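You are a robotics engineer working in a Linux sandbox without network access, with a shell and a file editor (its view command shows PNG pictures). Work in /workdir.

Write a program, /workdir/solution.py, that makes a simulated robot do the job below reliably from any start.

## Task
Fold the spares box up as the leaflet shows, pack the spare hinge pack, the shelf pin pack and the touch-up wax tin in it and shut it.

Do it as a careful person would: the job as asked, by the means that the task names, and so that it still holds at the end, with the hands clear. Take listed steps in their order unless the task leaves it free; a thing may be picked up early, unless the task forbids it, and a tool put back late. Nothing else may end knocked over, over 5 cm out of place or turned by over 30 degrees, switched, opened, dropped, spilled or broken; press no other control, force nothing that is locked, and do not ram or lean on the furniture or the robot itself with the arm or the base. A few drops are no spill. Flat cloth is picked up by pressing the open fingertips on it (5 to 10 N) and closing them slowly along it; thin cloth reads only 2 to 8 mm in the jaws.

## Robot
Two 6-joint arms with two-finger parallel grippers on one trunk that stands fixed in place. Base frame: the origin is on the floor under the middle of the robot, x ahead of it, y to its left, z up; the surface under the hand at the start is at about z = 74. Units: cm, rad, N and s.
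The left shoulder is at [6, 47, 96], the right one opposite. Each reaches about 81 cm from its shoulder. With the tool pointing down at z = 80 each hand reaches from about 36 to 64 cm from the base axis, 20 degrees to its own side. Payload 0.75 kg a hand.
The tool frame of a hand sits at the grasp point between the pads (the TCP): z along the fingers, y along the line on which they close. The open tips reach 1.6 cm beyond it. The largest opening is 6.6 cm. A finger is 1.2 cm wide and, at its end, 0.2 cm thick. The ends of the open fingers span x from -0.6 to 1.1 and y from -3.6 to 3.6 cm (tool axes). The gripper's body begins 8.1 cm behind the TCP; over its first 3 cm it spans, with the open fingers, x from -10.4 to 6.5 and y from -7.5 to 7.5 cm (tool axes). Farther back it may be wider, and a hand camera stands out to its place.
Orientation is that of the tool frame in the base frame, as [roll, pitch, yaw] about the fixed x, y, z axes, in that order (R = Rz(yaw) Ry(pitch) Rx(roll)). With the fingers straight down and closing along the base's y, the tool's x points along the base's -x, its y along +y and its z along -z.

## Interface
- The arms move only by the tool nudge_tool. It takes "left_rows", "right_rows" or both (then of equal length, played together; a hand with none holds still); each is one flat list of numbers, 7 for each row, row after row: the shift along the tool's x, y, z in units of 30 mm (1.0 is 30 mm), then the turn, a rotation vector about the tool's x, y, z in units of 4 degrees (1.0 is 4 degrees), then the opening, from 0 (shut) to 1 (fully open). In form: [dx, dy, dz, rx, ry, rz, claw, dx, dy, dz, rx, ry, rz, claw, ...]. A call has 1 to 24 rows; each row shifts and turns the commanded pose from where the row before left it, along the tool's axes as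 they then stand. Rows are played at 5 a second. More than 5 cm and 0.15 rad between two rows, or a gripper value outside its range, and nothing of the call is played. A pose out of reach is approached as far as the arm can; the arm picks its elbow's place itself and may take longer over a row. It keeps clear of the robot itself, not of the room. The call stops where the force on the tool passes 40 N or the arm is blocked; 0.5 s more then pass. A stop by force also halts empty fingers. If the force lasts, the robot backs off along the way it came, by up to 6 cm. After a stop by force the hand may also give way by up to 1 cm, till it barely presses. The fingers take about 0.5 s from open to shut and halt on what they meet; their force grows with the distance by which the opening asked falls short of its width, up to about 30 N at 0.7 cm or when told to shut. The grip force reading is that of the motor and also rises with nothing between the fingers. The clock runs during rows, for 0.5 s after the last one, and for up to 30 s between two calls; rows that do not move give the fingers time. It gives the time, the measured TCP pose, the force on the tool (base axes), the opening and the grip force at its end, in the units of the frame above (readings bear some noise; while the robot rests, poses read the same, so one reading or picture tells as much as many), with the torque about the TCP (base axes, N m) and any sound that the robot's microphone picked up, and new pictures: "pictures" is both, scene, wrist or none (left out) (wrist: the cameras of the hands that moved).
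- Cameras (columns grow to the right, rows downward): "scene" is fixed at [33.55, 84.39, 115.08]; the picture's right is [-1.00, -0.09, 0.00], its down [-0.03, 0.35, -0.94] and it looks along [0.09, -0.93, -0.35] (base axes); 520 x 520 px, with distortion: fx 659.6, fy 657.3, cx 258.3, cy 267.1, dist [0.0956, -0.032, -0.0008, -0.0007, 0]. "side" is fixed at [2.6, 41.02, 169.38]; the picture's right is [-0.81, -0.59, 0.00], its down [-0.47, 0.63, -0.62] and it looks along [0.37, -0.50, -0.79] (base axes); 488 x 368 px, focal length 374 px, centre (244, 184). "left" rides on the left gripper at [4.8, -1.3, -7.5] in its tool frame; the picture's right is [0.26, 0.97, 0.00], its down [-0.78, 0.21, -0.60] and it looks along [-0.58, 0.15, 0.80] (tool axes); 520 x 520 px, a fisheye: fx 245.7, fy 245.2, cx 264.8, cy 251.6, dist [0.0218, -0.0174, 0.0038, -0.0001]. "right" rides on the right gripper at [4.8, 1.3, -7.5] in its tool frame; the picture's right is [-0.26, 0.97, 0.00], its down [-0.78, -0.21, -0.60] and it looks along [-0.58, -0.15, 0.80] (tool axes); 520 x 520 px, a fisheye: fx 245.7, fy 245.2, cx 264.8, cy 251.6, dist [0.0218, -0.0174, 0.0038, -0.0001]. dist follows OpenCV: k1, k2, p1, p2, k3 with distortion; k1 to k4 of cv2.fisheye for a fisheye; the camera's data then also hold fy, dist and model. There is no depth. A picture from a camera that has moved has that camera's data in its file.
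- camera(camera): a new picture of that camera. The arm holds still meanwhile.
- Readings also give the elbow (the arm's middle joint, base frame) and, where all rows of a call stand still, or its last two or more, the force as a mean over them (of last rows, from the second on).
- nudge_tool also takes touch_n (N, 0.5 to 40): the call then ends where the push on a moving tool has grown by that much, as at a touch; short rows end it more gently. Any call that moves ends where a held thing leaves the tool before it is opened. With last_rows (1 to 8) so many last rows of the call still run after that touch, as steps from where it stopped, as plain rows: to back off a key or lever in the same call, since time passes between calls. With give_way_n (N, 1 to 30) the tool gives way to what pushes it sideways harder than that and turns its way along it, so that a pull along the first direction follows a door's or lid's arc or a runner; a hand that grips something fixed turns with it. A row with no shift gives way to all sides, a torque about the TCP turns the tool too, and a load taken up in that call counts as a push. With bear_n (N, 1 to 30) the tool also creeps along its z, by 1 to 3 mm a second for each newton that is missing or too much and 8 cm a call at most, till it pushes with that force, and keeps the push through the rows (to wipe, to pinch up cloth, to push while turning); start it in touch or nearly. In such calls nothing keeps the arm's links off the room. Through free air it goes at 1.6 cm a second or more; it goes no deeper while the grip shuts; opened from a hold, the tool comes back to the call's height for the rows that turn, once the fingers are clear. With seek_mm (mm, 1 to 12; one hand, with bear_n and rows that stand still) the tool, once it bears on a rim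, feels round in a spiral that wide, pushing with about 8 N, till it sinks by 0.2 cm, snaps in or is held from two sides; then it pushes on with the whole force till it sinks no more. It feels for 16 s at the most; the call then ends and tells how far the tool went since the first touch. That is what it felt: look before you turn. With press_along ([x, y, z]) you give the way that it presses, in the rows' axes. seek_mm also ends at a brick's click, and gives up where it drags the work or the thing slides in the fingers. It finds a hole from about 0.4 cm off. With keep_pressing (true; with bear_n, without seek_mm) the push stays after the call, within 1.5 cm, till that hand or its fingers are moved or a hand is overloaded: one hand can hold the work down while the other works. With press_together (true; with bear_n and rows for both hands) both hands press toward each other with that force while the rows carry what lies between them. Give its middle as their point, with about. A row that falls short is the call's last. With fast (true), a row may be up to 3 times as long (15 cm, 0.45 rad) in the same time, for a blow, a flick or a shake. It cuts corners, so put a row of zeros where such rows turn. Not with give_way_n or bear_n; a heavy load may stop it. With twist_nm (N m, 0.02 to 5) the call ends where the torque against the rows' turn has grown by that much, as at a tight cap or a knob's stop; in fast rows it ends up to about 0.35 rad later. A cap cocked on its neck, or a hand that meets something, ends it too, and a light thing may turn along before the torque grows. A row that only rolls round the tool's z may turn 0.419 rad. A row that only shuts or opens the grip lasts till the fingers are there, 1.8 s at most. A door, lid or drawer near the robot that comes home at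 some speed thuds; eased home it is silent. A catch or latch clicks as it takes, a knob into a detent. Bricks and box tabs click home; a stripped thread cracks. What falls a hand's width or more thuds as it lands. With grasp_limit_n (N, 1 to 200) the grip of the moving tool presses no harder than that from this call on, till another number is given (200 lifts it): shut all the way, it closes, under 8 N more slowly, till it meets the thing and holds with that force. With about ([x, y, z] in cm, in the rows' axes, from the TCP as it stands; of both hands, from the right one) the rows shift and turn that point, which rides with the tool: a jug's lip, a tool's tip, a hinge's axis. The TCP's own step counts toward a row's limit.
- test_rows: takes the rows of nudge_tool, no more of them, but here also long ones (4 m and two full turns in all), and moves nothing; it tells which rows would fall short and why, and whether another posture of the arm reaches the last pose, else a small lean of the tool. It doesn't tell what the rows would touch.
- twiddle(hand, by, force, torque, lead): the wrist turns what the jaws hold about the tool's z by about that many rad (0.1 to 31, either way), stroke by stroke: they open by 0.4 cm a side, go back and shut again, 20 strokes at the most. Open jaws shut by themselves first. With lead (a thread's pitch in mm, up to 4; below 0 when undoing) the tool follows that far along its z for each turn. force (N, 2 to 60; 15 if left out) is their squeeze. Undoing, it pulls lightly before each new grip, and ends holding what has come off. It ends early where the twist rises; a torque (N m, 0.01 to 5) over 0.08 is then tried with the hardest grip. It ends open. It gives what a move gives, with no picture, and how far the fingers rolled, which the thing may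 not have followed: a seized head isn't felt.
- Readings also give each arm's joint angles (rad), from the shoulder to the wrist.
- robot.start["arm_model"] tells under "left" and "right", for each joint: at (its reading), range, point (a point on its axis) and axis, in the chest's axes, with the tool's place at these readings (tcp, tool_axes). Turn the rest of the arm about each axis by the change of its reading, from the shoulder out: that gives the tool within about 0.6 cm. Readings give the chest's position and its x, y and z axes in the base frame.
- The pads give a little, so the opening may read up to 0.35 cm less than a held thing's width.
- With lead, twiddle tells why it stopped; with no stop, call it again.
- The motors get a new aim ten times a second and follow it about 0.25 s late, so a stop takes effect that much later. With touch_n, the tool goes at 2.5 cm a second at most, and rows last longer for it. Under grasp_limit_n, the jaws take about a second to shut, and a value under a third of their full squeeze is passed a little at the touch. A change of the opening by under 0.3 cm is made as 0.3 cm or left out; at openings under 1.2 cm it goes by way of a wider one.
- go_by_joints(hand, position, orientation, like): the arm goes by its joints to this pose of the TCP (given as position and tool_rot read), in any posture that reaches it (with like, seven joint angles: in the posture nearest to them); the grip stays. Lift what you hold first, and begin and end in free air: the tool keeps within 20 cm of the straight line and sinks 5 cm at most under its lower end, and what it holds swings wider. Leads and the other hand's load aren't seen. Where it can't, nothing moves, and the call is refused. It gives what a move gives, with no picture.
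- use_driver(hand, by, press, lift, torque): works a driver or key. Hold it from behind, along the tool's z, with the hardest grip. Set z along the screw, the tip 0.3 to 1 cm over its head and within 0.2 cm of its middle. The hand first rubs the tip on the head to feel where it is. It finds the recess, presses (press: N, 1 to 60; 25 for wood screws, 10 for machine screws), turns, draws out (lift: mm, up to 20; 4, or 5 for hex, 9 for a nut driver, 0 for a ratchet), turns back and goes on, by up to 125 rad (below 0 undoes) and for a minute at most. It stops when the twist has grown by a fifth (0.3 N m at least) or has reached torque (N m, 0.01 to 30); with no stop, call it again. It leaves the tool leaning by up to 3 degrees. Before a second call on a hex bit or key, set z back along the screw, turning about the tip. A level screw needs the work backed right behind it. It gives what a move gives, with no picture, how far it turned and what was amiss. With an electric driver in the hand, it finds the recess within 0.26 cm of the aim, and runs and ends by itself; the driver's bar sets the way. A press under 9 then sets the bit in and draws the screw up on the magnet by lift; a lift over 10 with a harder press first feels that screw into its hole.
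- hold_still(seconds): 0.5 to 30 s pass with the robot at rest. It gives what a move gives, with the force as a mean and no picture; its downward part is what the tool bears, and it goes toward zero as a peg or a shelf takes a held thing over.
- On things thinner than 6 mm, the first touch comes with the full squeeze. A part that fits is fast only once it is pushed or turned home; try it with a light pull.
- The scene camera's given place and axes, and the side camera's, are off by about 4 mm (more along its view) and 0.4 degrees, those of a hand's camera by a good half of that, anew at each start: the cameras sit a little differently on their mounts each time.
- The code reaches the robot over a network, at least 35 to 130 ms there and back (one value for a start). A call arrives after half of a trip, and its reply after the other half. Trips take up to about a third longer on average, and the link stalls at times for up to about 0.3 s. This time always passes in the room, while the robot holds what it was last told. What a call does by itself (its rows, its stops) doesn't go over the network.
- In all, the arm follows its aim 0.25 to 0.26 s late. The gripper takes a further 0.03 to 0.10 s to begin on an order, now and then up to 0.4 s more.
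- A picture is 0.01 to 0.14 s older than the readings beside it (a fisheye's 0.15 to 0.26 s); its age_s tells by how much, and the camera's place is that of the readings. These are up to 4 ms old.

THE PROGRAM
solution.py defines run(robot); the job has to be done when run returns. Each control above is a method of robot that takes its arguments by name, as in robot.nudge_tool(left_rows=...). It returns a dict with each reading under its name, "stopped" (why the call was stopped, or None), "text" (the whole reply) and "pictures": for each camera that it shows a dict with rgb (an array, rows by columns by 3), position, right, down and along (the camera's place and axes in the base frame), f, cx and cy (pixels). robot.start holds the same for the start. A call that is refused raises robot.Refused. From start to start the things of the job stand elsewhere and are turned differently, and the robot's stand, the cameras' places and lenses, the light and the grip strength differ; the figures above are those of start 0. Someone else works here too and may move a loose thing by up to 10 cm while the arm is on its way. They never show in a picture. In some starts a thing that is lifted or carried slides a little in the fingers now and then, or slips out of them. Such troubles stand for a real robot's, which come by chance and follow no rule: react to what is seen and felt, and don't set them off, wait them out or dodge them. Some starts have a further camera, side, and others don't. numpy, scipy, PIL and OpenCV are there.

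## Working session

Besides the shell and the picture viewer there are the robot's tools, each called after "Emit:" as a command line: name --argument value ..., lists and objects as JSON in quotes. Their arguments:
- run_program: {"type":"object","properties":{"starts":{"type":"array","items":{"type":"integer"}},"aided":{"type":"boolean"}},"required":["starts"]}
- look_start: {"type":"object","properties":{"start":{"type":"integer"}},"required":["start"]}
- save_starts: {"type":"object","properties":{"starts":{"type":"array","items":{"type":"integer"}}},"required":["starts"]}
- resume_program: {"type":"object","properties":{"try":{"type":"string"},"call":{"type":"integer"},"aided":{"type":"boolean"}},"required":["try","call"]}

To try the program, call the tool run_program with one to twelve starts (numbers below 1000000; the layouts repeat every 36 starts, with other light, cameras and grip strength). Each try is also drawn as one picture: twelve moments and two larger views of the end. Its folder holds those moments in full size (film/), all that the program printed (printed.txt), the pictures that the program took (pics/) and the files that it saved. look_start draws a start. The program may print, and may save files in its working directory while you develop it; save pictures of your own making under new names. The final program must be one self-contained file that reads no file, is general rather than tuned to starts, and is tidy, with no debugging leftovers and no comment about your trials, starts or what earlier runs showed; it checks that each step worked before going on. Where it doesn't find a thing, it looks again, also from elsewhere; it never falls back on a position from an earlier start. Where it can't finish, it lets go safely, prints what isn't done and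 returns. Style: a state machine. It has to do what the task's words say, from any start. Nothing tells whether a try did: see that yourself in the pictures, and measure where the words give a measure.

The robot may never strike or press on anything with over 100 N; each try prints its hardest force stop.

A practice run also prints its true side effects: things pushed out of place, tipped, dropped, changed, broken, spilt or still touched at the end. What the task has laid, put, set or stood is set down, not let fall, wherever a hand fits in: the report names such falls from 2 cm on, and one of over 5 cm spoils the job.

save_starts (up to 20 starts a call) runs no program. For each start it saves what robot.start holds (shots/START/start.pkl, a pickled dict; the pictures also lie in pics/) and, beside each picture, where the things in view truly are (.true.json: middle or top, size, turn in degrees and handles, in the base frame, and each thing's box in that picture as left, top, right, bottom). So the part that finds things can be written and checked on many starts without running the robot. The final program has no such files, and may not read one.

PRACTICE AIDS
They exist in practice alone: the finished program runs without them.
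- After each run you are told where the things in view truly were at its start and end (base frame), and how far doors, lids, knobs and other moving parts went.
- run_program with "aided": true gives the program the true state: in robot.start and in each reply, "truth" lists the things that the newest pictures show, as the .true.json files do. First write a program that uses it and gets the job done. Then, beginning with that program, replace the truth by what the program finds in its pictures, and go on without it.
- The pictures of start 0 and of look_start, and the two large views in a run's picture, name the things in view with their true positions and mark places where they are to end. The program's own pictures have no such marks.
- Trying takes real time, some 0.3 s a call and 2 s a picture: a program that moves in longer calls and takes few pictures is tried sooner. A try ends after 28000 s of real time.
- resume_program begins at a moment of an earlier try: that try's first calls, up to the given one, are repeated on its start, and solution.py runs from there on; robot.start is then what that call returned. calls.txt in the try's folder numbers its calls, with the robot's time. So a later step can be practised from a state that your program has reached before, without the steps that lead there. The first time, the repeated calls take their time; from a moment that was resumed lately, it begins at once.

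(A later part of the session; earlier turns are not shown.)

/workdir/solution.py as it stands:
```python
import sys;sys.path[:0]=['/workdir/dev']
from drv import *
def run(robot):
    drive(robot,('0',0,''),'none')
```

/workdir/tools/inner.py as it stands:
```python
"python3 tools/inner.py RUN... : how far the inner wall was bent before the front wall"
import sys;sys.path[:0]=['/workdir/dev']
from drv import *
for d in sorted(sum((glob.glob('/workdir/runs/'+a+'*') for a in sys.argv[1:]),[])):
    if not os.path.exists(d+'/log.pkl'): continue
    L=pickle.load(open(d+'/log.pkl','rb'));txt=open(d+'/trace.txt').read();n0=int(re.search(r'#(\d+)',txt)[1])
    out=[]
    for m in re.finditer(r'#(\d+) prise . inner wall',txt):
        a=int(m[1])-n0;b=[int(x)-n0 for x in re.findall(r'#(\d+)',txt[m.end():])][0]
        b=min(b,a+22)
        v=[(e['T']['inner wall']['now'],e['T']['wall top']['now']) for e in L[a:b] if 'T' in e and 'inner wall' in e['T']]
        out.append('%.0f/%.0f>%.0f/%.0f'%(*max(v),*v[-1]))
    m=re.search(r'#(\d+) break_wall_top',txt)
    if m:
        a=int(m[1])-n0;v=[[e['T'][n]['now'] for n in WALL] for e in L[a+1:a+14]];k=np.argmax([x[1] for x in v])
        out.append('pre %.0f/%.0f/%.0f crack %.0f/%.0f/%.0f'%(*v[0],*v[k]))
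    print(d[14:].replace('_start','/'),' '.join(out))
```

```bash
cd /workdir && python3 tools/inner.py 120 | cut -c1-120; sed -n '/== front_wall/,/== back_wall/p' runs/120_start150/trace.txt | cut -c1-120; sed -n '/== crease_inner/,/== ears/p' runs/120_start150/trace.txt | cut -c1-100;  sed -n '/== crease_inner/,/== ears/p' runs/120_start145/trace.txt | cut -c1-130
```

```text
120/144 48/11>21/1 pre 34/4/22 crack 12/105/26
120/145 2/3>-1/4 37/24>15/6 pre 34/10/15 crack 12/109/21
120/146 47/12>21/3 pre 33/6/21 crack 11/105/27
120/147 51/9>22/1 pre 38/3/23 crack 11/106/28
120/148 18/4>18/4 pre 36/6/20 crack 16/105/23
120/149 55/9>22/1 pre 36/3/25 crack 11/107/27
120/150 21/36>6/10 pre 34/15/7 crack 20/106/14
120/151 47/12>21/2 pre 36/5/20 crack 14/105/25
120/152 43/15>18/4 pre 37/7/18 crack 12/107/24
120/153 50/11>22/1 pre 36/4/22 crack 13/105/26
120/154 -0/0>-0/0 50/9>22/0 pre 36/2/23 crack 14/106/24
120/155 47/12>19/2 pre 36/5/21 crack 12/107/25
== front_wall #417 t=891 top=0/11 in=19/6? ns=90/90 nfe=85/84 nbe=86/86 fs=90/90? ffe=86/85 fbe=87/87 @39.2,-3.8,-0 e0.1
#417 press l
#426 lift_front_wall r
#438   look r 1p q0.71 fw=35/34 top=4/15 in=17/7 @39.0,-3.9,-1 e-0.1,-0.3,-1
#438 break_wall_top r
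#454   look r 2p q0.84 fw=27/27 in=11/8 @38.9,-3.7,-1 e-0.1,-0.1,-0
#454 roll_wall_over r
#466 FAULT stopped in row 2 (right hand): the force on the tool passed its limit at 48 N (the readings are from after th
== recover #466 t=1003 fw=27/90 top=58/85 in=11/8 ns=89/90 nfe=84/90 nbe=86/86 fs=89/90 ffe=86/90 fbe=87/87 @38.9,-3.7,-
#476   look l 1p q0.89  @39.1,-3.9,-1 e-0.0,-0.3,-0
== front_wall #476 t=1019 fw=45/48? top=58/61? in=13/9? ns=90/90 nfe=84/87 nbe=86/86 fs=90/90 ffe=87/87 fbe=87/87 @39.1,
#476 press l
#483 roll_wall_over r
#511   look r 2p q0.84 fw=91/90 @38.8,-3.7,-2 e-0.1,-0.1,-1
== back_wall #511 t=1086 fw=91/90 top=80/81 in=100/98 ns=90/90 nfe=90/90 nbe=86/86 fs=91/90 ffe=90/90 fbe=87/87 @38.8,-3
== crease_inner_wall #252 t=516 ns=93/93 nfe=-30/-34 nbe=-34/-34 fs=90/89 ffe=-32/-32 fbe=-31/-32 @4
#252 slide r [38.2 -4.   0. ]
#266   look r 1p q0.71  @38.6,-3.9,-1 e-0.0,0.2,-1
#266 prise r inner wall
== ears #283 t=573 top=0/10 in=14/6 ns=92/90 nfe=-35/-34 nbe=-34/-34 fs=89/89 ffe=-33/-32 fbe=-31/-3
== crease_inner_wall #319 t=655 ns=92/91 nfe=-30/-28 nbe=-30/-28 fs=89/89 ffe=-22/-16 fbe=-22/-22 @37.9,-12.1,8 e0.1,-0.0,0
#319 prise r inner wall
#337   look r 1p q0.81 in=0/-1 @37.7,-12.2,8 e-0.0,-0.2,-0
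#337 prise r inner wall
#354 press l
#354 FAULT no free way for the left hand to [ 38. -16.  83.] ['crease_inner_wall:194', 'prise_up:155', 'strip:134', '__enter__:141
== recover #354 t=731 top=0/6 in=16/15 ns=92/91 nfe=-29/-28 nbe=-30/-28 fs=90/89 ffe=-20/-16 fbe=-21/-22 @37.6,-12.2,8 e-0.1,-1.6,
#362   look l 1p q0.88  @37.7,-10.9,7 e-0.0,-0.3,-1
#365   look l 1p q0.90 nbe=-28/-28 @37.7,-10.8,7 e0.0,-0.2,-1
== crease_inner_wall #365 t=752 top=1/6? in=22/15? ns=92/91 nfe=-28/-28 nbe=-28/-28 fs=89/89 ffe=-20/-16? fbe=-21/-22 @37.7,-10.8,
== ears #365 t=752 top=1/6? in=22/15? ns=92/91 nfe=-28/-28 nbe=-28/-28 fs=89/89 ffe=-20/-16? fbe=-21/-22 @37.7,-10.8,7 e0.0,-0.2,-
```

```bash
cd /workdir && ls && cat build.sh go.sh && wc -l src/*.py && diff <(cat cand_120.py) <(./build.sh /tmp/x.py >/dev/null; cat /tmp/x.py) && echo same
```

```text
__pycache__
build.sh
cand_095.py
cand_108.py
cand_120.py
dev
go.sh
good_085.py
old
pics
runs
shots
solution.py
src
start0
tools
v
#!/bin/bash
cd /workdir; cat src/[a-g]_*.py > ${1:-solution.py}
#!/bin/bash
# go.sh RUN CALL UNTIL [state to begin with]
cat > /workdir/solution.py <<F
import sys;sys.path[:0]=['/workdir/dev']
from drv import *
def run(robot):
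    drive(robot,('$1',${2:-0},'$4'),'$3')
F
   376 src/a_arm.py
   174 src/b_box.py
   366 src/c_sight.py
   184 src/d_room.py
   368 src/e_moves.py
   529 src/f_bench.py
   486 src/g_job.py
  2483 total
same
```

```bash
cd /workdir && cat src/e_moves.py
```

```text
# ---------------------------------------------------------------------------------- moves
# Each move takes the box as last seen and a hand, and begins and ends in free air. `end` is -1 for
# the hand that works from the front wall's end of the box and 1 for the one at the lid's end.

DOUBLED = 1.7       # the front wall and the inner wall count as folded together under this thickness


def raised(pose, height):
    """The pose with its tips at this height over the table."""
    return pose._replace(p=np.array([*pose.p[:2], TABLE + height]))


def drawn_back(pose, by):
    return pose._replace(p=pose.p - by * pose.R[:, 2])


def press(box, hand, end, v, lean, force=18., u=0., z=CARD):
    """Puts the shut fingertips on the card and keeps pressing. It ends in touch."""
    pose = box.hand(u, v, z + .6 * sin(lean), (0, -end), lean)
    pose = pose._replace(R=pose.R @ hand.easing(pose))
    hand.go(pose._replace(p=pose.p + 8 * Z))
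    hand.go(pose._replace(p=pose.p + Z), step=1.5, rest=0)
    hand.go(pose, step=.3, rest=0)
    hand.bear(-force * Z)


def clamp(box, hand, end, u, v, lean):
    """Grips a standing side at its foot and keeps pressing it on the table. It ends in touch."""
    def at(height, w):
        return box.hand(9.65 * u, v, height + .6 * sin(lean), (0, -end), lean, w)

    hand.go(at(8, 4.5))
    hand.go(at(1.2, 4.5), step=1.5, rest=0)
    hand.go(at(.8, 4.5), at(.8, 0), grasp_limit_n=200)
    hand.go(at(CARD, 0), step=.3, rest=0)
    hand.bear(-16 * Z)


def let_go(hand):
    """Ends a press or a clamp."""
    hand.bear(0 * Z)
    if hand.width > .1:
        hand.grip(3)
    hand.shift(9 * Z, step=1.5, rest=0)


def waypoints(box, place):
    far = max(np.linalg.norm((place - box.place)[:2]) / 1.2, abs(place[2] - box.place[2]) / 3, 1)
    return [box.moved(box.place + t * (place - box.place)) for t in span(0, 1, 1 / far)]


def drag(box, hand, place, end, v, lean):
    """Shifts the box under the fingertips; this can't turn it."""
    press(box, hand, end, v, lean, 10)
    way = np.array([*(place - box.place)[:2], 0])
    hand.load = -10 * Z + 5 * unit(way)
    hand.shift(way + .4 * unit(way), step=.7, rest=2)
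    hand.settle(unit(way), .25)
    hand.relax()
    hand.bear(0 * Z)
    hand.shift(9 * Z, step=1.5, rest=0)


def slide(box, hand, place, u, v, camera, lean):
    """Takes a standing wall by its faces and slides the box to a place."""
    hand.go(box.hand(u, v, 9, camera, lean, 4.5))
    hand.go(box.hand(u, v, 3, camera, lean, 4.5), step=1.2, rest=0)
    hand.grip(0, rest=2, grasp_limit_n=200)
    hand.play([stop.hand(u, v, 3, camera, lean) for stop in waypoints(box, place)], rest=2)
    hand.grip(3.5)
    hand.shift(6 * Z, step=1.5, rest=0)


def prise(box, hand, name, camera, along, dip, top):
    """Pins the card beside a crease with one finger, and prises the panel up with the other.

    Rolled back by `dip` degrees, the hand has one tip on the card and the other on the table;
    from there it rolls on to `top`. The jaws close only a little, in case the card slips out.
    Near its shoulder the arm is stiffer, and is asked for less.
    """
    cut, rest = Section(box, name, camera, along), box[name]
    edge = cut.length * cos(rest) + CARD / 2 * sin(rest)
    above = cut.hand(cut.at(1.5, 8), 0, OPEN)
    hand.go(above)
    hand.go(*(cut.hand(cut.at(edge + .55, z), -6, OPEN, 1) for z in (8, 1.5)), step=1.2, rest=0)
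    hand.go(cut.hand(cut.at(edge + .55, .7), -6, OPEN, 1), step=.4)
    hand.settle(cut.out, .2)
    hand.go(*(cut.hand(cut.at(edge + x, z), -6, OPEN, 1) for x, z in ((.55, -.1), (-.2, 0))), step=.25, rest=2)
    pivot = cut.at((hand.pose.p - cut.origin) @ cut.out - OPEN / 2, .2)
    hand.relax()
    hand.load = -np.interp(np.linalg.norm((pivot - hand.shoulder)[:2]), (25, 35, 46), (14, 22, 28)) * Z
    pinch = [cut.hand(pivot, roll, OPEN - .1, -1)._replace(w=w) for roll, w in
             ((-dip, 6.2), (-dip, 6.2), (.4 - dip, 5.8), (.9 - dip, 5.8), (0, 5.4), (2, 5.4))]
    hand.play([cut.hand(pivot, -dip, OPEN, -1)] * 5 + pinch, rest=0, grasp_limit_n=10)
    w = hand.width
    least = w - .5 - top / 24
    hand.play([cut.hand(pivot + .15 * sin(roll) * Z, roll, w, -1)._replace(w=least) for roll in span(2, top, 4.2)])
    if hand.width > least + .2 and hand.squeeze > 1.5:
        hand.play([cut.hand(pivot, roll, w, -1)._replace(w=hand.width - .6) for roll in span(top, .36 * top, 6)],
                  rest=0)
        hand.relax()
        hand.play([hand.aim] * 2 + [hand.aim._replace(w=OPEN)] * 2, rest=0)
    hand.relax()
    hand.shift(2 * Z, step=.6, rest=0)
    hand.go(above, step=1.5, rest=0)


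def fold_over(box, hand, name, camera, along, lean, top, dwell):
    """Leads a raised panel over with one pad, far past upright, since the card springs back."""
    cut, rest, w = Section(box, name, camera, along), box[name], 6.5
    R, radius = box.hand(0, 0, 0, camera, lean).R, cut.length - 1.3

    def at(angle, clear=0.):
        x, z = radius * cos(angle), CARD / 2 + radius * sin(angle) - CARD / 2 * cos(angle)
        if angle <= 90:
            x = cut.length * cos(angle)
            z = max(.7, cut.length * sin(angle) - np.interp(angle, (30, 90), (2, 1.2)))
        return Pose(cut.at(x + CARD / 2 * sin(angle) + clear - w / 2, z), R, w)

    hand.go(raised(at(rest, .9), 8))
    hand.go(at(rest, .9), step=1.2, rest=0)
    hand.go(at(rest), step=.4, rest=0)
    hand.play([at(angle) for angle in span(rest, 95, 5)], rest=0)
    hand.load = 5 * cut.way(205)
    hand.play([at(angle) for angle in span(95, top - 12, 5)], rest=0)
    hand.load = 4 * cut.way(top + 90)
    hand.play([at(angle) for angle in span(top - 12, top, 3)], rest=2)
    hand.settle(cut.way(top + 90), .15, 0)
    hand.wait(dwell)
    hand.relax()
    hand.play([at(angle) for angle in span(top, min(75, top - 70), 7)], rest=0)
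    hand.go(raised(hand.aim, 8), rest=0)


def sweep_ear(box, hand, name, lean, top):
    """Sweeps an ear of a standing side into the box with the back of the shut fingers."""
    u, v = np.sign(PANELS[name].crease[:2])

    def at(angle):
        clear = 1.15 * abs(cos(angle)) + 1.2 * abs(sin(angle)) + CARD / 2
        return box.hand(u * (9.65 - 3.8 * sin(angle) + clear * cos(angle)),
                        v * (8.32 + 3.8 * cos(angle) + clear * sin(angle)), 3.3, (0, -v), lean)

    angle = box[name] - 20
    hand.go(raised(at(angle), 8))
    hand.go(at(angle), step=1.2, rest=0)
    for goal in (max(100, angle + 10), top):
        hand.load = 3 * box.way(-u * cos(goal - 15), -v * sin(goal - 15))
        hand.play([at(a) for a in span(angle, goal, 6)])
        angle = goal
    hand.wait(15)
    hand.relax()
    hand.play([at(a) for a in span(top, 60, 8)], rest=0)
    hand.go(raised(hand.aim, 8), rest=0)


def wall_section(box):
    """The front wall's crease, its points at a radius and angle, and where the inner wall ends."""
    cut = Section(box, "front wall", (-1, 0))
    _, v, z = box.local(box.folded(np.array([[0, -19.55, CARD / 2]])))[0]
    return cut, lambda radius, angle: cut.at(0, CARD / 2) + radius * cut.way(angle), (-8.65 - v, z)


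def lift_front_wall(box, hand):
    """Takes the raised inner wall by its faces and swings the front wall up by it."""
    cut, arc, _ = wall_section(box)

    def at(angle, w, clear=0.):
        slope = np.interp(angle, (0, 75), (50, 100))
        return cut.hand(arc(6, angle) + (3.1 + clear) * cut.way(slope), slope - 90, w)

    hand.go(at(0, OPEN, 6))
    hand.go(at(0, OPEN), step=.8, rest=0)
    hand.go(at(0, 0), rest=4, grasp_limit_n=200)
    hand.play([at(angle, 0) for angle in span(0, 75, 4)])
    hand.wait(2)
    hand.play([at(angle, 0) for angle in span(75, 40, 5)], rest=0)
    hand.go(at(40, 5), at(40, 5, 4), step=1., rest=0)


def break_wall_top(box, hand, radius=4.8):
    """Grips the wall just past its stiff top crease and rolls the wrist; tells whether the crease gave."""
    cut, arc, (x, z) = wall_section(box)
    slowly = dict(step=.7, angle=4, rest=0, grasp_limit_n=200)
    hand.go(cut.hand(cut.at(x + .1, z + 2), -20, 5))
    hand.go(*(cut.hand(arc(radius, a), roll, w) for a, roll, w in
              ((43, -20, 4), (44, -20, 2), (48, -20, 0), (48, -19, 0))), **slowly)
    hand.go(cut.hand(arc(max(radius, 4.9), 36), 0), cut.hand(arc(5, 25), 20), **slowly)
    hand.load = -3 * Z
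    hand.go(cut.hand(arc(5.1, 17), 35), cut.hand(arc(5.1, 15), 48), **slowly)
    hand.wait(8)
    given = np.linalg.norm(hand.aim.p - hand.pose.p) < 2
    hand.relax()
    hand.go(cut.hand(arc(5.3, 26), 15), cut.hand(arc(5.5, 28), 15, 5), **slowly)
    hand.go(cut.hand(cut.at(7.2, 2.2), 0, OPEN, 1), cut.hand(cut.at(7.2, 10), 0, OPEN, 1), step=1., rest=0)
    return given


def roll_wall_over(box, hand):
    """Leads the front wall up with the outer finger and the inner wall down with the inner one.

    The inner wall's end has to scrape over the floor, so a weak grip is helped by jiggling.
    Gives the thickness to which the walls were squeezed.
    """
    cut, arc, _ = wall_section(box)
    slowly = dict(step=.7, angle=4, rest=0, grasp_limit_n=200)

    def lead(angle):
        return cut.hand(arc(4.7, angle) + CARD / 2 * cut.way(angle - 90),
                        np.interp(angle, (30, 85), (-25, -40)), OPEN, 1)

    first = max(25, box["front wall"] - 15)
    if first == 25:
        hand.go(cut.hand(cut.at(7.2, 10), 0, OPEN, 1))
        hand.go(cut.hand(cut.at(7.2, 2.2), 0, OPEN, 1), cut.hand(cut.at(6, 1.8), -25, OPEN, 1), **slowly)
    else:
        hand.go(drawn_back(lead(first), 8))
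    hand.go(*map(lead, np.linspace(first, 88, 5)), **slowly)
    for x, z, roll, w, less, load in ((.2, 4.8, -40, 4.2, 0, 0), (.14, 4.8, -20, 3.8, 0, 0),
                                      (.14, 4.6, 0, 3.4, .1, 2), (.2, 2.5, 0, 3, 0, 2), (.2, .75, 0, 3, 0, 0)):
        hand.load = -load * Z
        hand.go(cut.hand(cut.at(x, z), roll, w, 1)._replace(w=w - less), **slowly)
    hand.settle(Z, .2, -.4)
    for w, less in ((2.4, .3), (1, 1)):
        hand.go(cut.hand(cut.at(.14, .75), 0, w, 1)._replace(w=w - less), **slowly)
    hand.grip(0, rest=3)
    for _ in range(8):
        if hand.width > 1:
            hand.go(raised(hand.aim, 1.7), hand.aim, step=.3, rest=2)
    thickness = hand.width
    hand.grip(2.5 if thickness < DOUBLED else OPEN, rest=2)
    hand.relax()
    hand.shift(8 * Z, step=1., rest=0)
    return thickness


def lock_wall(box, hand, height, roll):
    """Squeezes the doubled wall and rocks it, so that its tabs click into their slots."""
    cut = Section(box, "front wall", (-1, 0))
    hand.go(cut.hand(cut.at(-.35, 9), 0, 5))
    hand.go(cut.hand(cut.at(-.35, height), 0, 5), step=1., rest=0)
    hand.play([hand.aim._replace(w=w) for w in (3, 2, 1.3, .7, 0)], rest=3, grasp_limit_n=200)
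    hand.go(cut.hand(hand.aim.p, roll), angle=2, rest=2)
    hand.go(cut.hand(hand.aim.p, 0), angle=2)
    hand.grip(3)
    hand.shift(7 * Z, step=1.2, rest=0)


def lid_section(box):
    """The back wall's crease, and where the lid ends as a radius and an angle about it."""
    _, v, z = box.local(box.folded(np.array([[0, 30.2, CARD / 2]])))[0] - (0, 8.65, CARD / 2)
    return Section(box, "back wall", (-1, 0)), np.hypot(v, z), np.degrees(np.arctan2(z, v))


def on_flap_faces(cut, radius, angle, slope, w=0., out=2.2):
    """The jaws across the flap, which leaves the lid's end (at a radius and angle) at a slope."""
    return cut.hand(cut.at(0, CARD / 2) + radius * cut.way(angle) + out * cut.way(slope), slope - 90, w)


def take_flap(box, hand, slope):
    """Grips the flap by its faces. It ends in touch."""
    def at(w, out):
        return on_flap_faces(*lid_section(box), slope, w, out)

    hand.go(at(OPEN, 9))
    hand.go(at(OPEN, 3.1), step=.8)
    hand.go(at(1.5, 3.1), rest=3, grasp_limit_n=200)
    hand.go(at(1.5, 2.2), step=.4)
    hand.grip(0, rest=3)


def raise_back_wall(box, hand):
    """Stands the back wall and the lid up, then lays them back so that the lid can be worked."""
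    cut, first = lid_section(box)[0], max(50, box["flap"])
    take_flap(box, hand, first)
    arc = [on_flap_faces(cut, 21.62, angle, np.interp(angle, (0, 92), (first, 80)))
           for angle in np.linspace(0, 92, 32)]
    hand.play(arc, rest=2)
    hand.wait(2)
    hand.play(arc[::-1])
    hand.wait(15)
    hand.go(*(on_flap_faces(cut, 21.62, 0, first, 3, out) for out in (2.2, 8)), step=1., rest=0)


def crease_lid(box, hand):
    """Lifts the lid off the pinned back wall, so that it stays far enough up to get under it."""
    cut, rest, flap = Section(box, "lid", (-1, 0)), box["lid"], box["flap"]
    take_flap(box, hand, rest + flap)

    def at(angle, w=0., out=2.2):
        return on_flap_faces(cut, 16.32, angle, min(angle + flap, 112), w, out)

    hand.play([at(angle) for angle in span(rest, 58, 3)])
    hand.wait(8)
    hand.play([at(angle) for angle in span(58, 25, 4)])
    hand.go(at(25, 5), at(25, 5, 8), rest=0)


def stand_lid_up(box, hand):
    """Gets under the lid's end and swings it upright."""
    cut, radius, rest = lid_section(box)
    x, z = max(radius * cos(rest), 17), np.clip(radius * sin(rest) - 2.5, .45, 4)
    lean, first, reach = min(62, 46 + 5 * z), np.degrees(np.arctan2(z, x - 1)), np.hypot(z, x - 1)

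    def at(angle):
        r = np.interp(angle, (first, first + 12, 65), (reach, reach - 2, 14))
        return cut.hand(cut.at(0, CARD / 2) + r * cut.way(angle) + .2 * cut.way(angle - 90),
                        -np.interp(angle, (first, first + 12, 50, 90), (lean, 66, 66, 50)))

    hand.go(cut.hand(cut.at(x + 3.5, z + 10), -lean))
    hand.go(cut.hand(cut.at(x + 3.5, z), -lean), cut.hand(cut.at(x - 1, z), -lean), step=1.2)
    hand.play([at(angle) for angle in span(first, 89, 3)], rest=2)


def astride_fold(box, gap):
    """Open jaws on the fold between back wall and lid, with the lid `gap` degrees from shut.

    The upper finger brings the lid down, and the back wall up with it. The lower one passes the
    fold well outside, then closes in to keep the back wall upright.
    """
    cut = lid_section(box)[0]
    fold = cut.at(0, CARD / 2) + 5.3 * cut.way(min(90, 123 - gap))
    lean = np.interp(gap, (0, 10, 20, 36, 50), (30, 32, 36.5, 46, 42))
    return cut.hand(fold + 5 * cut.way(180 - gap) + CARD / 2 * cut.way(90 - gap), -lean,
                    np.interp(gap, (28, 36), (5.95, 6.5)), -1)


def lid_gap(box):
    """By how many degrees the lid is short of level."""
    return 180 - box["back wall"] - box["lid"]


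def bring_lid_over(box, hand, gap):
    """Brings the lid over till it is `gap` degrees from shut. It ends in touch."""
    astride = astride_fold(box, 68)
    stand_lid_up(box, hand)
    hand.go(Pose(astride.p - OPEN / 2 * lid_section(box)[0].way(-42), astride.R, 0), astride, step=1.)
    hand.play([astride_fold(box, g) for g in span(68, gap, 2.5)], rest=3)
    hand.settle(Z, .25)


def on_flap(box, gap, flap, radius):
    """Shut fingers with their upper corner on the flap, at a radius from its crease."""
    cut = lid_section(box)[0]
    p = cut.at(0, 5.44) + 16.32 * cut.way(180 - gap) + radius * cut.way(180 - gap + flap)
    p = p + CARD / 2 * cut.way(90 - gap + flap) - box.way(0, .4, .4)
    return box.hand(*box.local(p), (0, 1), 45)


def press_home(box, hand, deeper=0.):
    """Presses the lid's end down flush with the walls, and holds it there till the creases take it."""
    def at(z):
        return box.hand(0, -5.8, z + .6 * sin(30), (0, 1), 30)

    hand.go(at(14))
    hand.go(at(9), step=1.5, rest=0)
    hand.go(at(5.45 - deeper), step=.4)
    hand.settle(Z, .15)
    hand.wait(20)
    hand.relax()
    hand.go(at(14), step=1.2, rest=0)


def tuck_reach(box, hand):
    """The poses that the hand at the front needs for tucking the flap in."""
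    hand.go(*(on_flap(box, *pose) for pose in ((28, 20, 4), (26, 108, 3.1), (10, 108, 1.6))))
```

```bash
cd /workdir && cat src/a_arm.py
```

```text
import copy
import itertools
import re
from collections import Counter, namedtuple
from contextlib import contextmanager, suppress

import cv2
import numpy as np
from scipy.ndimage import map_coordinates, maximum_filter1d
from scipy.optimize import least_squares
from scipy.spatial import cKDTree
from scipy.spatial.transform import Rotation

X, Y, Z = np.eye(3)


class Fault(Exception):
    """A step has not gone as planned."""


def unit(v):
    return np.asarray(v, float) / np.linalg.norm(v)


def cos(degrees):
    return np.cos(np.radians(degrees))


def sin(degrees):
    return np.sin(np.radians(degrees))


def turn(vector):
    """The rotation matrix of a rotation vector (rad)."""
    return cv2.Rodrigues(np.asarray(vector, float))[0]


def spin(axis, degrees):
    return turn(np.radians(degrees) * np.asarray(axis))


def turn_of(matrix):
    return Rotation.from_matrix(matrix).as_rotvec()


def span(first, last, step):
    """Even steps of at most `step` after `first`, up to and with `last`."""
    count = max(1, int(np.ceil(abs(last - first) / step)))
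    return np.linspace(first, last, count + 1)[1:]


# ---------------------------------------------------------------------------------- arms

TIP = 1.6           # from the TCP to the fingertips
OPEN = 6.6          # widest opening
REACH = 59.         # from shoulder to wrist, with the elbow still well bent
JOINTS = [0, 1, 3, 4, 5, 6]
SOFTNESS = np.array([.003, .002, .003, .008, .008, .01])    # rad per N m
STICTION = np.array([.002, .014, .008, .003, .003, .005])   # rad by which a joint trails

# p: the point between the fingertips, R: the tool's axes, w: the opening
Pose = namedtuple("Pose", "p R w")


def axes(fingers, camera):
    """Tool axes from the way the fingers point and the side that the camera is on."""
    z = unit(fingers)
    x = unit(camera - z * (z @ camera))
    return np.column_stack([x, np.cross(z, x), z])


def between(start, end, t):
    return Pose(start.p + t * (end.p - start.p), start.R @ turn(t * turn_of(start.R.T @ end.R)),
                start.w + t * (end.w - start.w))


def strides(start, end, step, angle):
    """How many rows of at most `step` cm and `angle` degrees lie between two poses."""
    twist = np.degrees(np.linalg.norm(turn_of(start.R.T @ end.R)))
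    return max(1, int(np.ceil(max(np.linalg.norm(end.p - start.p) / step, twist / angle) - 1e-6)))


def glide(start, poses, step=2.5, angle=6.):
    """Straight legs through the poses."""
    rows = []
    for end in poses:
        count = strides(start, end, step, angle)
        rows += [between(start, end, (k + 1) / count) for k in range(count)]
        start = end
    return rows


def subdivide(tracks, step, angle):
    """Tracks of poses that are played together, less their first pose, in rows no longer than this."""
    legs = list(zip(*(zip(track, track[1:]) for track in tracks)))
    counts = [max(strides(*leg, step, angle) for leg in together) for together in legs]
    return [[between(*together[k], (i + 1) / count) for together, count in zip(legs, counts)
             for i in range(count)] for k in range(len(tracks))]


class Arm:
    """Kinematics of one arm, and the commands that make up for its sag and friction."""

    def __init__(self, name, reading):
        model = reading["arm_model"][name]
        points = np.array(model["point"])[JOINTS] + reading["chest position"]
        hinges = np.array(model["axis"])[JOINTS]
        up = np.sign(hinges[0, 2])
        self.name = name
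        self.signs = np.array([up, 1, 1, up, 1, up])
        self.limits = np.array(model["range"])[JOINTS]
        self.shoulder = points[1]
        tcp = np.array(model["tcp"]) + reading["chest position"]
        self.upper = np.linalg.norm(points[2] - points[1])
        self.fore = np.linalg.norm(points[4] - points[2])
        self.hand = np.linalg.norm(tcp - points[4]) + TIP
        rise = points[2] - points[1]
        self.crank = np.arctan2(rise @ np.cross(hinges[1], Z), rise[2]) - model["at"][1]
        self.offset = np.zeros(6)       # true joint angles less those that are read
        self.stand = np.zeros(3)        # how far the arm truly stands from where it is said to
        self.heading = np.zeros(6)      # the way each joint last moved
        self.load = np.zeros(3)         # the force that the hand is to exert
        self.borne = np.zeros(3)        # the force that it has been exerting
        self.trim = np.zeros(3)         # added to the aim where the hand has been found to lag
        self.read(reading)
        self.command = self.reported
        self.aim = self.pose
        self.meant = self.angles        # the joint angles last aimed at

    def read(self, reading):
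        self.angles = np.array(reading[self.name + "_joint angles"])[JOINTS] * self.signs
        self.width = reading[self.name + "_grip_width"]
        self.squeeze = reading[self.name + "_grip_force"]
        R = Rotation.from_euler("xyz", reading[self.name + "_tool_rot"]).as_matrix()
        self.reported = Pose(reading[self.name + "_position"] + TIP * R[:, 2], R, self.width)

    @property
    def pose(self):
        """Where the hand truly is."""
        return Pose(*self.forward(self.angles + self.offset)[:2], self.width)

    def forward(self, q):
        """Fingertip point, tool axes, and a point and the axis of every joint."""
        frames = [np.eye(3)]
        for axis, angle in zip((Z, Y, Y, Z, Y, Z), q):
            frames.append(frames[-1] @ turn(axis * angle))
        shoulder = self.shoulder + self.stand
        elbow = shoulder + frames[2] @ turn(Y * self.crank)[:, 2] * self.upper
        wrist = elbow + frames[3][:, 2] * self.fore
        points = np.array([shoulder, shoulder, elbow, wrist, wrist, wrist])
        hinges = np.array([f[:, k] for f, k in zip(frames, (2, 1, 1, 2, 1, 2))])
        return wrist + frames[6][:, 2] * self.hand, frames[6], points, hinges

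    def inverse(self, pose, margin=.02):
        """Joint angles for a pose, elbow up, or None where it is out of reach."""
        x, y, z = pose.p - self.hand * pose.R[:, 2] - self.shoulder - self.stand
        reach = np.sqrt(x * x + y * y + z * z)
        if not 20 < reach < self.upper + self.fore - .3:
            return None
        slant = np.arctan2(np.hypot(x, y), z)
        excess = (self.upper ** 2 - self.fore ** 2) / reach
        upper = slant - np.arccos((reach + excess) / (2 * self.upper)) - self.crank
        fore = slant + np.arccos((reach - excess) / (2 * self.fore))
        waist = np.arctan2(y, x)
        R = (turn(Z * waist) @ turn(Y * fore)).T @ pose.R
        q = np.array([waist, upper, fore - upper, np.arctan2(R[1, 2], R[0, 2]),
                      np.arccos(np.clip(R[2, 2], -1, 1)), np.arctan2(R[2, 1], -R[2, 0])])
        read = (q - self.offset) * self.signs
        inside = (read > self.limits[:, 0] + margin) & (read < self.limits[:, 1] - margin)
        return q if inside.all() else None

    def solve(self, pose):
        q = self.inverse(pose)
        if q is None:
            raise Fault(f"the {self.name} hand can't reach {np.round(pose.p, 1)}")
        return q

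    def easing(self, pose):
        """The turn about the fingers that keeps the wrist's roll well off its stop at a pose."""
        q = self.inverse(pose, -.2)
        return np.eye(3) if q is None else turn((np.clip(q[5], -2.82, 2.82) - q[5]) * Z)

    def reckoned(self, pose):
        """Where the robot takes the hand to be at a pose; it always allows for open jaws."""
        q = self.inverse(pose)
        if q is None:
            return pose._replace(w=OPEN)
        tip, R = self.forward(q - self.offset)[:2]
        return Pose(tip - self.stand, R, OPEN)

    def sag(self, q, force):
        """How far the joints give under the arm's weight and a force that the hand exerts."""
        tip, R, points, hinges = self.forward(q)
        elbow, wrist = points[2], points[3]
        weights = ((1, .8, self.shoulder + .7 * (elbow - self.shoulder)),
                   (2, .32, elbow + (wrist - elbow) / 3),
                   (3, .41, wrist + (elbow - wrist) / 6),
                   (4, .12, wrist + 5 * R[:, 2]),
                   (5, .7, tip - 14.1 * R[:, 2] - R[:, 0]))
        moment = np.cross(tip - points, -force)
        for last, mass, centre in weights:
            moment[:last + 1] += np.cross(centre - points[:last + 1], -9.81 * mass * Z)
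        return SOFTNESS * (moment * hinges).sum(1) / 100

    def commands(self, path):
        """For each pose of the path, the command that brings the hand there."""
        angles = [self.solve(pose._replace(p=pose.p + self.trim)) for pose in path]
        result = []
        for k, (pose, q) in enumerate(zip(path, angles)):
            self.heading = np.clip(self.heading + (q - self.meant) / .002, -1, 1)
            self.meant = q
            force = self.borne + (self.load - self.borne) * min(1, (k + 1) / 3)
            asked = q - self.offset - self.sag(q, force) + STICTION * self.heading
            tip, R = self.forward(asked)[:2]
            result.append(Pose(tip - self.stand, R, pose.w))
        self.borne = self.load
        return result

    def rows(self, commands):
        """The commands as the flat list that nudge_tool takes."""
        numbers, last = [], self.command
        for pose in commands:
            shift = (pose.p - TIP * pose.R[:, 2]) - (last.p - TIP * last.R[:, 2])
            numbers += [*(last.R.T @ shift / 3), *(np.degrees(turn_of(last.R.T @ pose.R)) / 4),
                        np.clip(pose.w / OPEN, 0, 1)]
            last = pose
        return [float(n) for n in numbers]

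    def sweep(self, start, end):
        """A straight path on which the joints turn evenly."""
        first, last = self.inverse(start), self.solve(end)
        if first is None:
            first = self.angles + self.offset
        count = max(np.abs(last - first).max() / .08, np.linalg.norm(end.p - start.p) / 2.6, 1)
        path = []
        for t in span(0, 1, 1 / count):
            tip, R = self.forward(first + t * (last - first))[:2]
            pose = Pose(start.p + t * (end.p - start.p), R, start.w + t * (end.w - start.w))
            path.append(pose._replace(p=tip) if self.inverse(pose) is None else pose)
        return path


class Hand(Arm):
    """An arm on the rig, with the simple motions that the steps are made of."""

    def __init__(self, rig, name):
        super().__init__(name, rig.robot.start)
        self.rig = rig

    def anchor(self):
        """Sends the hand to where it is, short of full stretch, after which its commanded pose is known."""
        pose, reading = self.reported, self.rig.reading
        wrist = pose.p - self.hand * pose.R[:, 2] - self.shoulder
        pull = max(0, np.linalg.norm(wrist) - REACH - .5) * unit(wrist)
        self.rig.call("go_by_joints", hand=self.name, position=(reading[self.name + "_position"] - pull).tolist(),
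                      orientation=reading[self.name + "_tool_rot"], like=reading[self.name + "_joint angles"])
        self.command, self.aim = pose._replace(p=pose.p - pull), self.pose._replace(w=self.aim.w)

    def play(self, path, **options):
        self.rig.play({self: path}, **options)

    def go(self, *poses, step=2.5, angle=6., **options):
        self.play(glide(self.aim, poses, step, angle), **options)

    def shift(self, by, **options):
        self.go(self.aim._replace(p=self.aim.p + by), **options)

    def grip(self, width, **options):
        self.play([self.aim._replace(w=width)], **options)

    def bear(self, force):
        """Makes the hand exert this force where it is."""
        self.load = force
        self.play([self.aim] * 3, rest=0)

    def relax(self):
        self.load = self.trim = np.zeros(3)

    def settle(self, ways, within=.12, least=-.8):
        """Trims the aim till the hand is where it is meant to be, along the given ways."""
        ways = np.atleast_2d(ways)
        for _ in range(3):
            lag = np.clip(ways @ (self.aim.p - self.pose.p), least, .8)
            if np.linalg.norm(lag) < within:
                return
            self.trim = self.trim + lag @ ways
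            self.play([self.aim])

    def wait(self, seconds):
        if seconds:
            self.rig.call("hold_still", seconds=seconds)


class Ghost(Hand):
    """Stands in for a hand to find out through which poses a move would take it."""

    def __init__(self, hand):
        self.shoulder, self.easing = hand.shoulder, hand.easing
        self.poses, self.pushes = [], []    # the latter lie as far beyond as it takes to exert the load
        self.aim, self.load, self.width, self.squeeze = None, np.zeros(3), 5., 10.

    @property
    def pose(self):
        return self.aim

    def play(self, path, **options):
        self.poses += path
        self.pushes += [pose._replace(p=pose.p + self.load / 8) for pose in path]
        self.aim = path[-1]

    def go(self, *poses, **options):
        self.play(list(poses))

    def settle(self, ways, within=0, least=0):
        pass

    def wait(self, seconds):
        pass


class Rig:
    """Plays paths on the robot and keeps the arms' readings."""

    def __init__(self, robot):
        self.robot, self.reading = robot, robot.start
        self.hands = [Hand(self, name) for name in ("left", "right")]
        self.clicks = 0

    def call(self, control, **arguments):
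        try:
            reply = getattr(self.robot, control)(**arguments)
        except self.robot.Refused as refusal:
            raise Fault(str(refusal)) from refusal
        self.take(reply)
        return reply

    def take(self, reply):
        self.reading = reply
        for hand in self.hands:
            hand.read(reply)
        self.clicks += "".join(re.findall("heard:.*", reply["text"])).count("click")

    def play(self, paths, rest=1, carrying=False, **options):
        """Plays a path for each of one or both arms, then `rest` rows at their ends.

        Card that slides out of the jaws ends a call; unless `carrying`, the paths then go on.
        """
        arms, length = list(paths), max(map(len, paths.values())) + rest
        aims = subdivide([[arm.aim] + path + path[-1:] * (length - len(path))
                          for arm, path in paths.items()], 3, 6.7)
        for arm, path in zip(arms, aims):
            for pose in path:
                arm.solve(pose)
        tracks = subdivide([[arm.command] + arm.commands(path) for arm, path in zip(arms, aims)]
                           + [[arm.aim] + path for arm, path in zip(arms, aims)], 4.6, 8.3)
        commands, aims = dict(zip(arms, tracks)), dict(zip(arms, tracks[len(arms):]))
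        first = 0
        while first < len(tracks[0]):
            end = min(first + 24, len(tracks[0]))
            rows = {arm.name + "_rows": arm.rows(commands[arm][first:end]) for arm in arms}
            reply = self.call("nudge_tool", **rows, **options)
            for arm in arms:
                arm.command, arm.aim = commands[arm][end - 1], aims[arm][end - 1]
            trouble = reply["stopped"] or "out of reach" in reply["text"] and "a hand fell short"
            if trouble:
                slid = re.search(r"row (\d+).*left the tool", trouble)
                for arm in paths:
                    arm.command = arm.reported._replace(w=arm.aim.w)
                if slid and not carrying:
                    end = first + int(slid[1]) - 1
                else:
                    for arm in paths:
                        arm.aim = arm.pose._replace(w=arm.aim.w)
                        arm.load = arm.borne = arm.trim = np.zeros(3)
                    raise Fault(trouble)
            first = end
```

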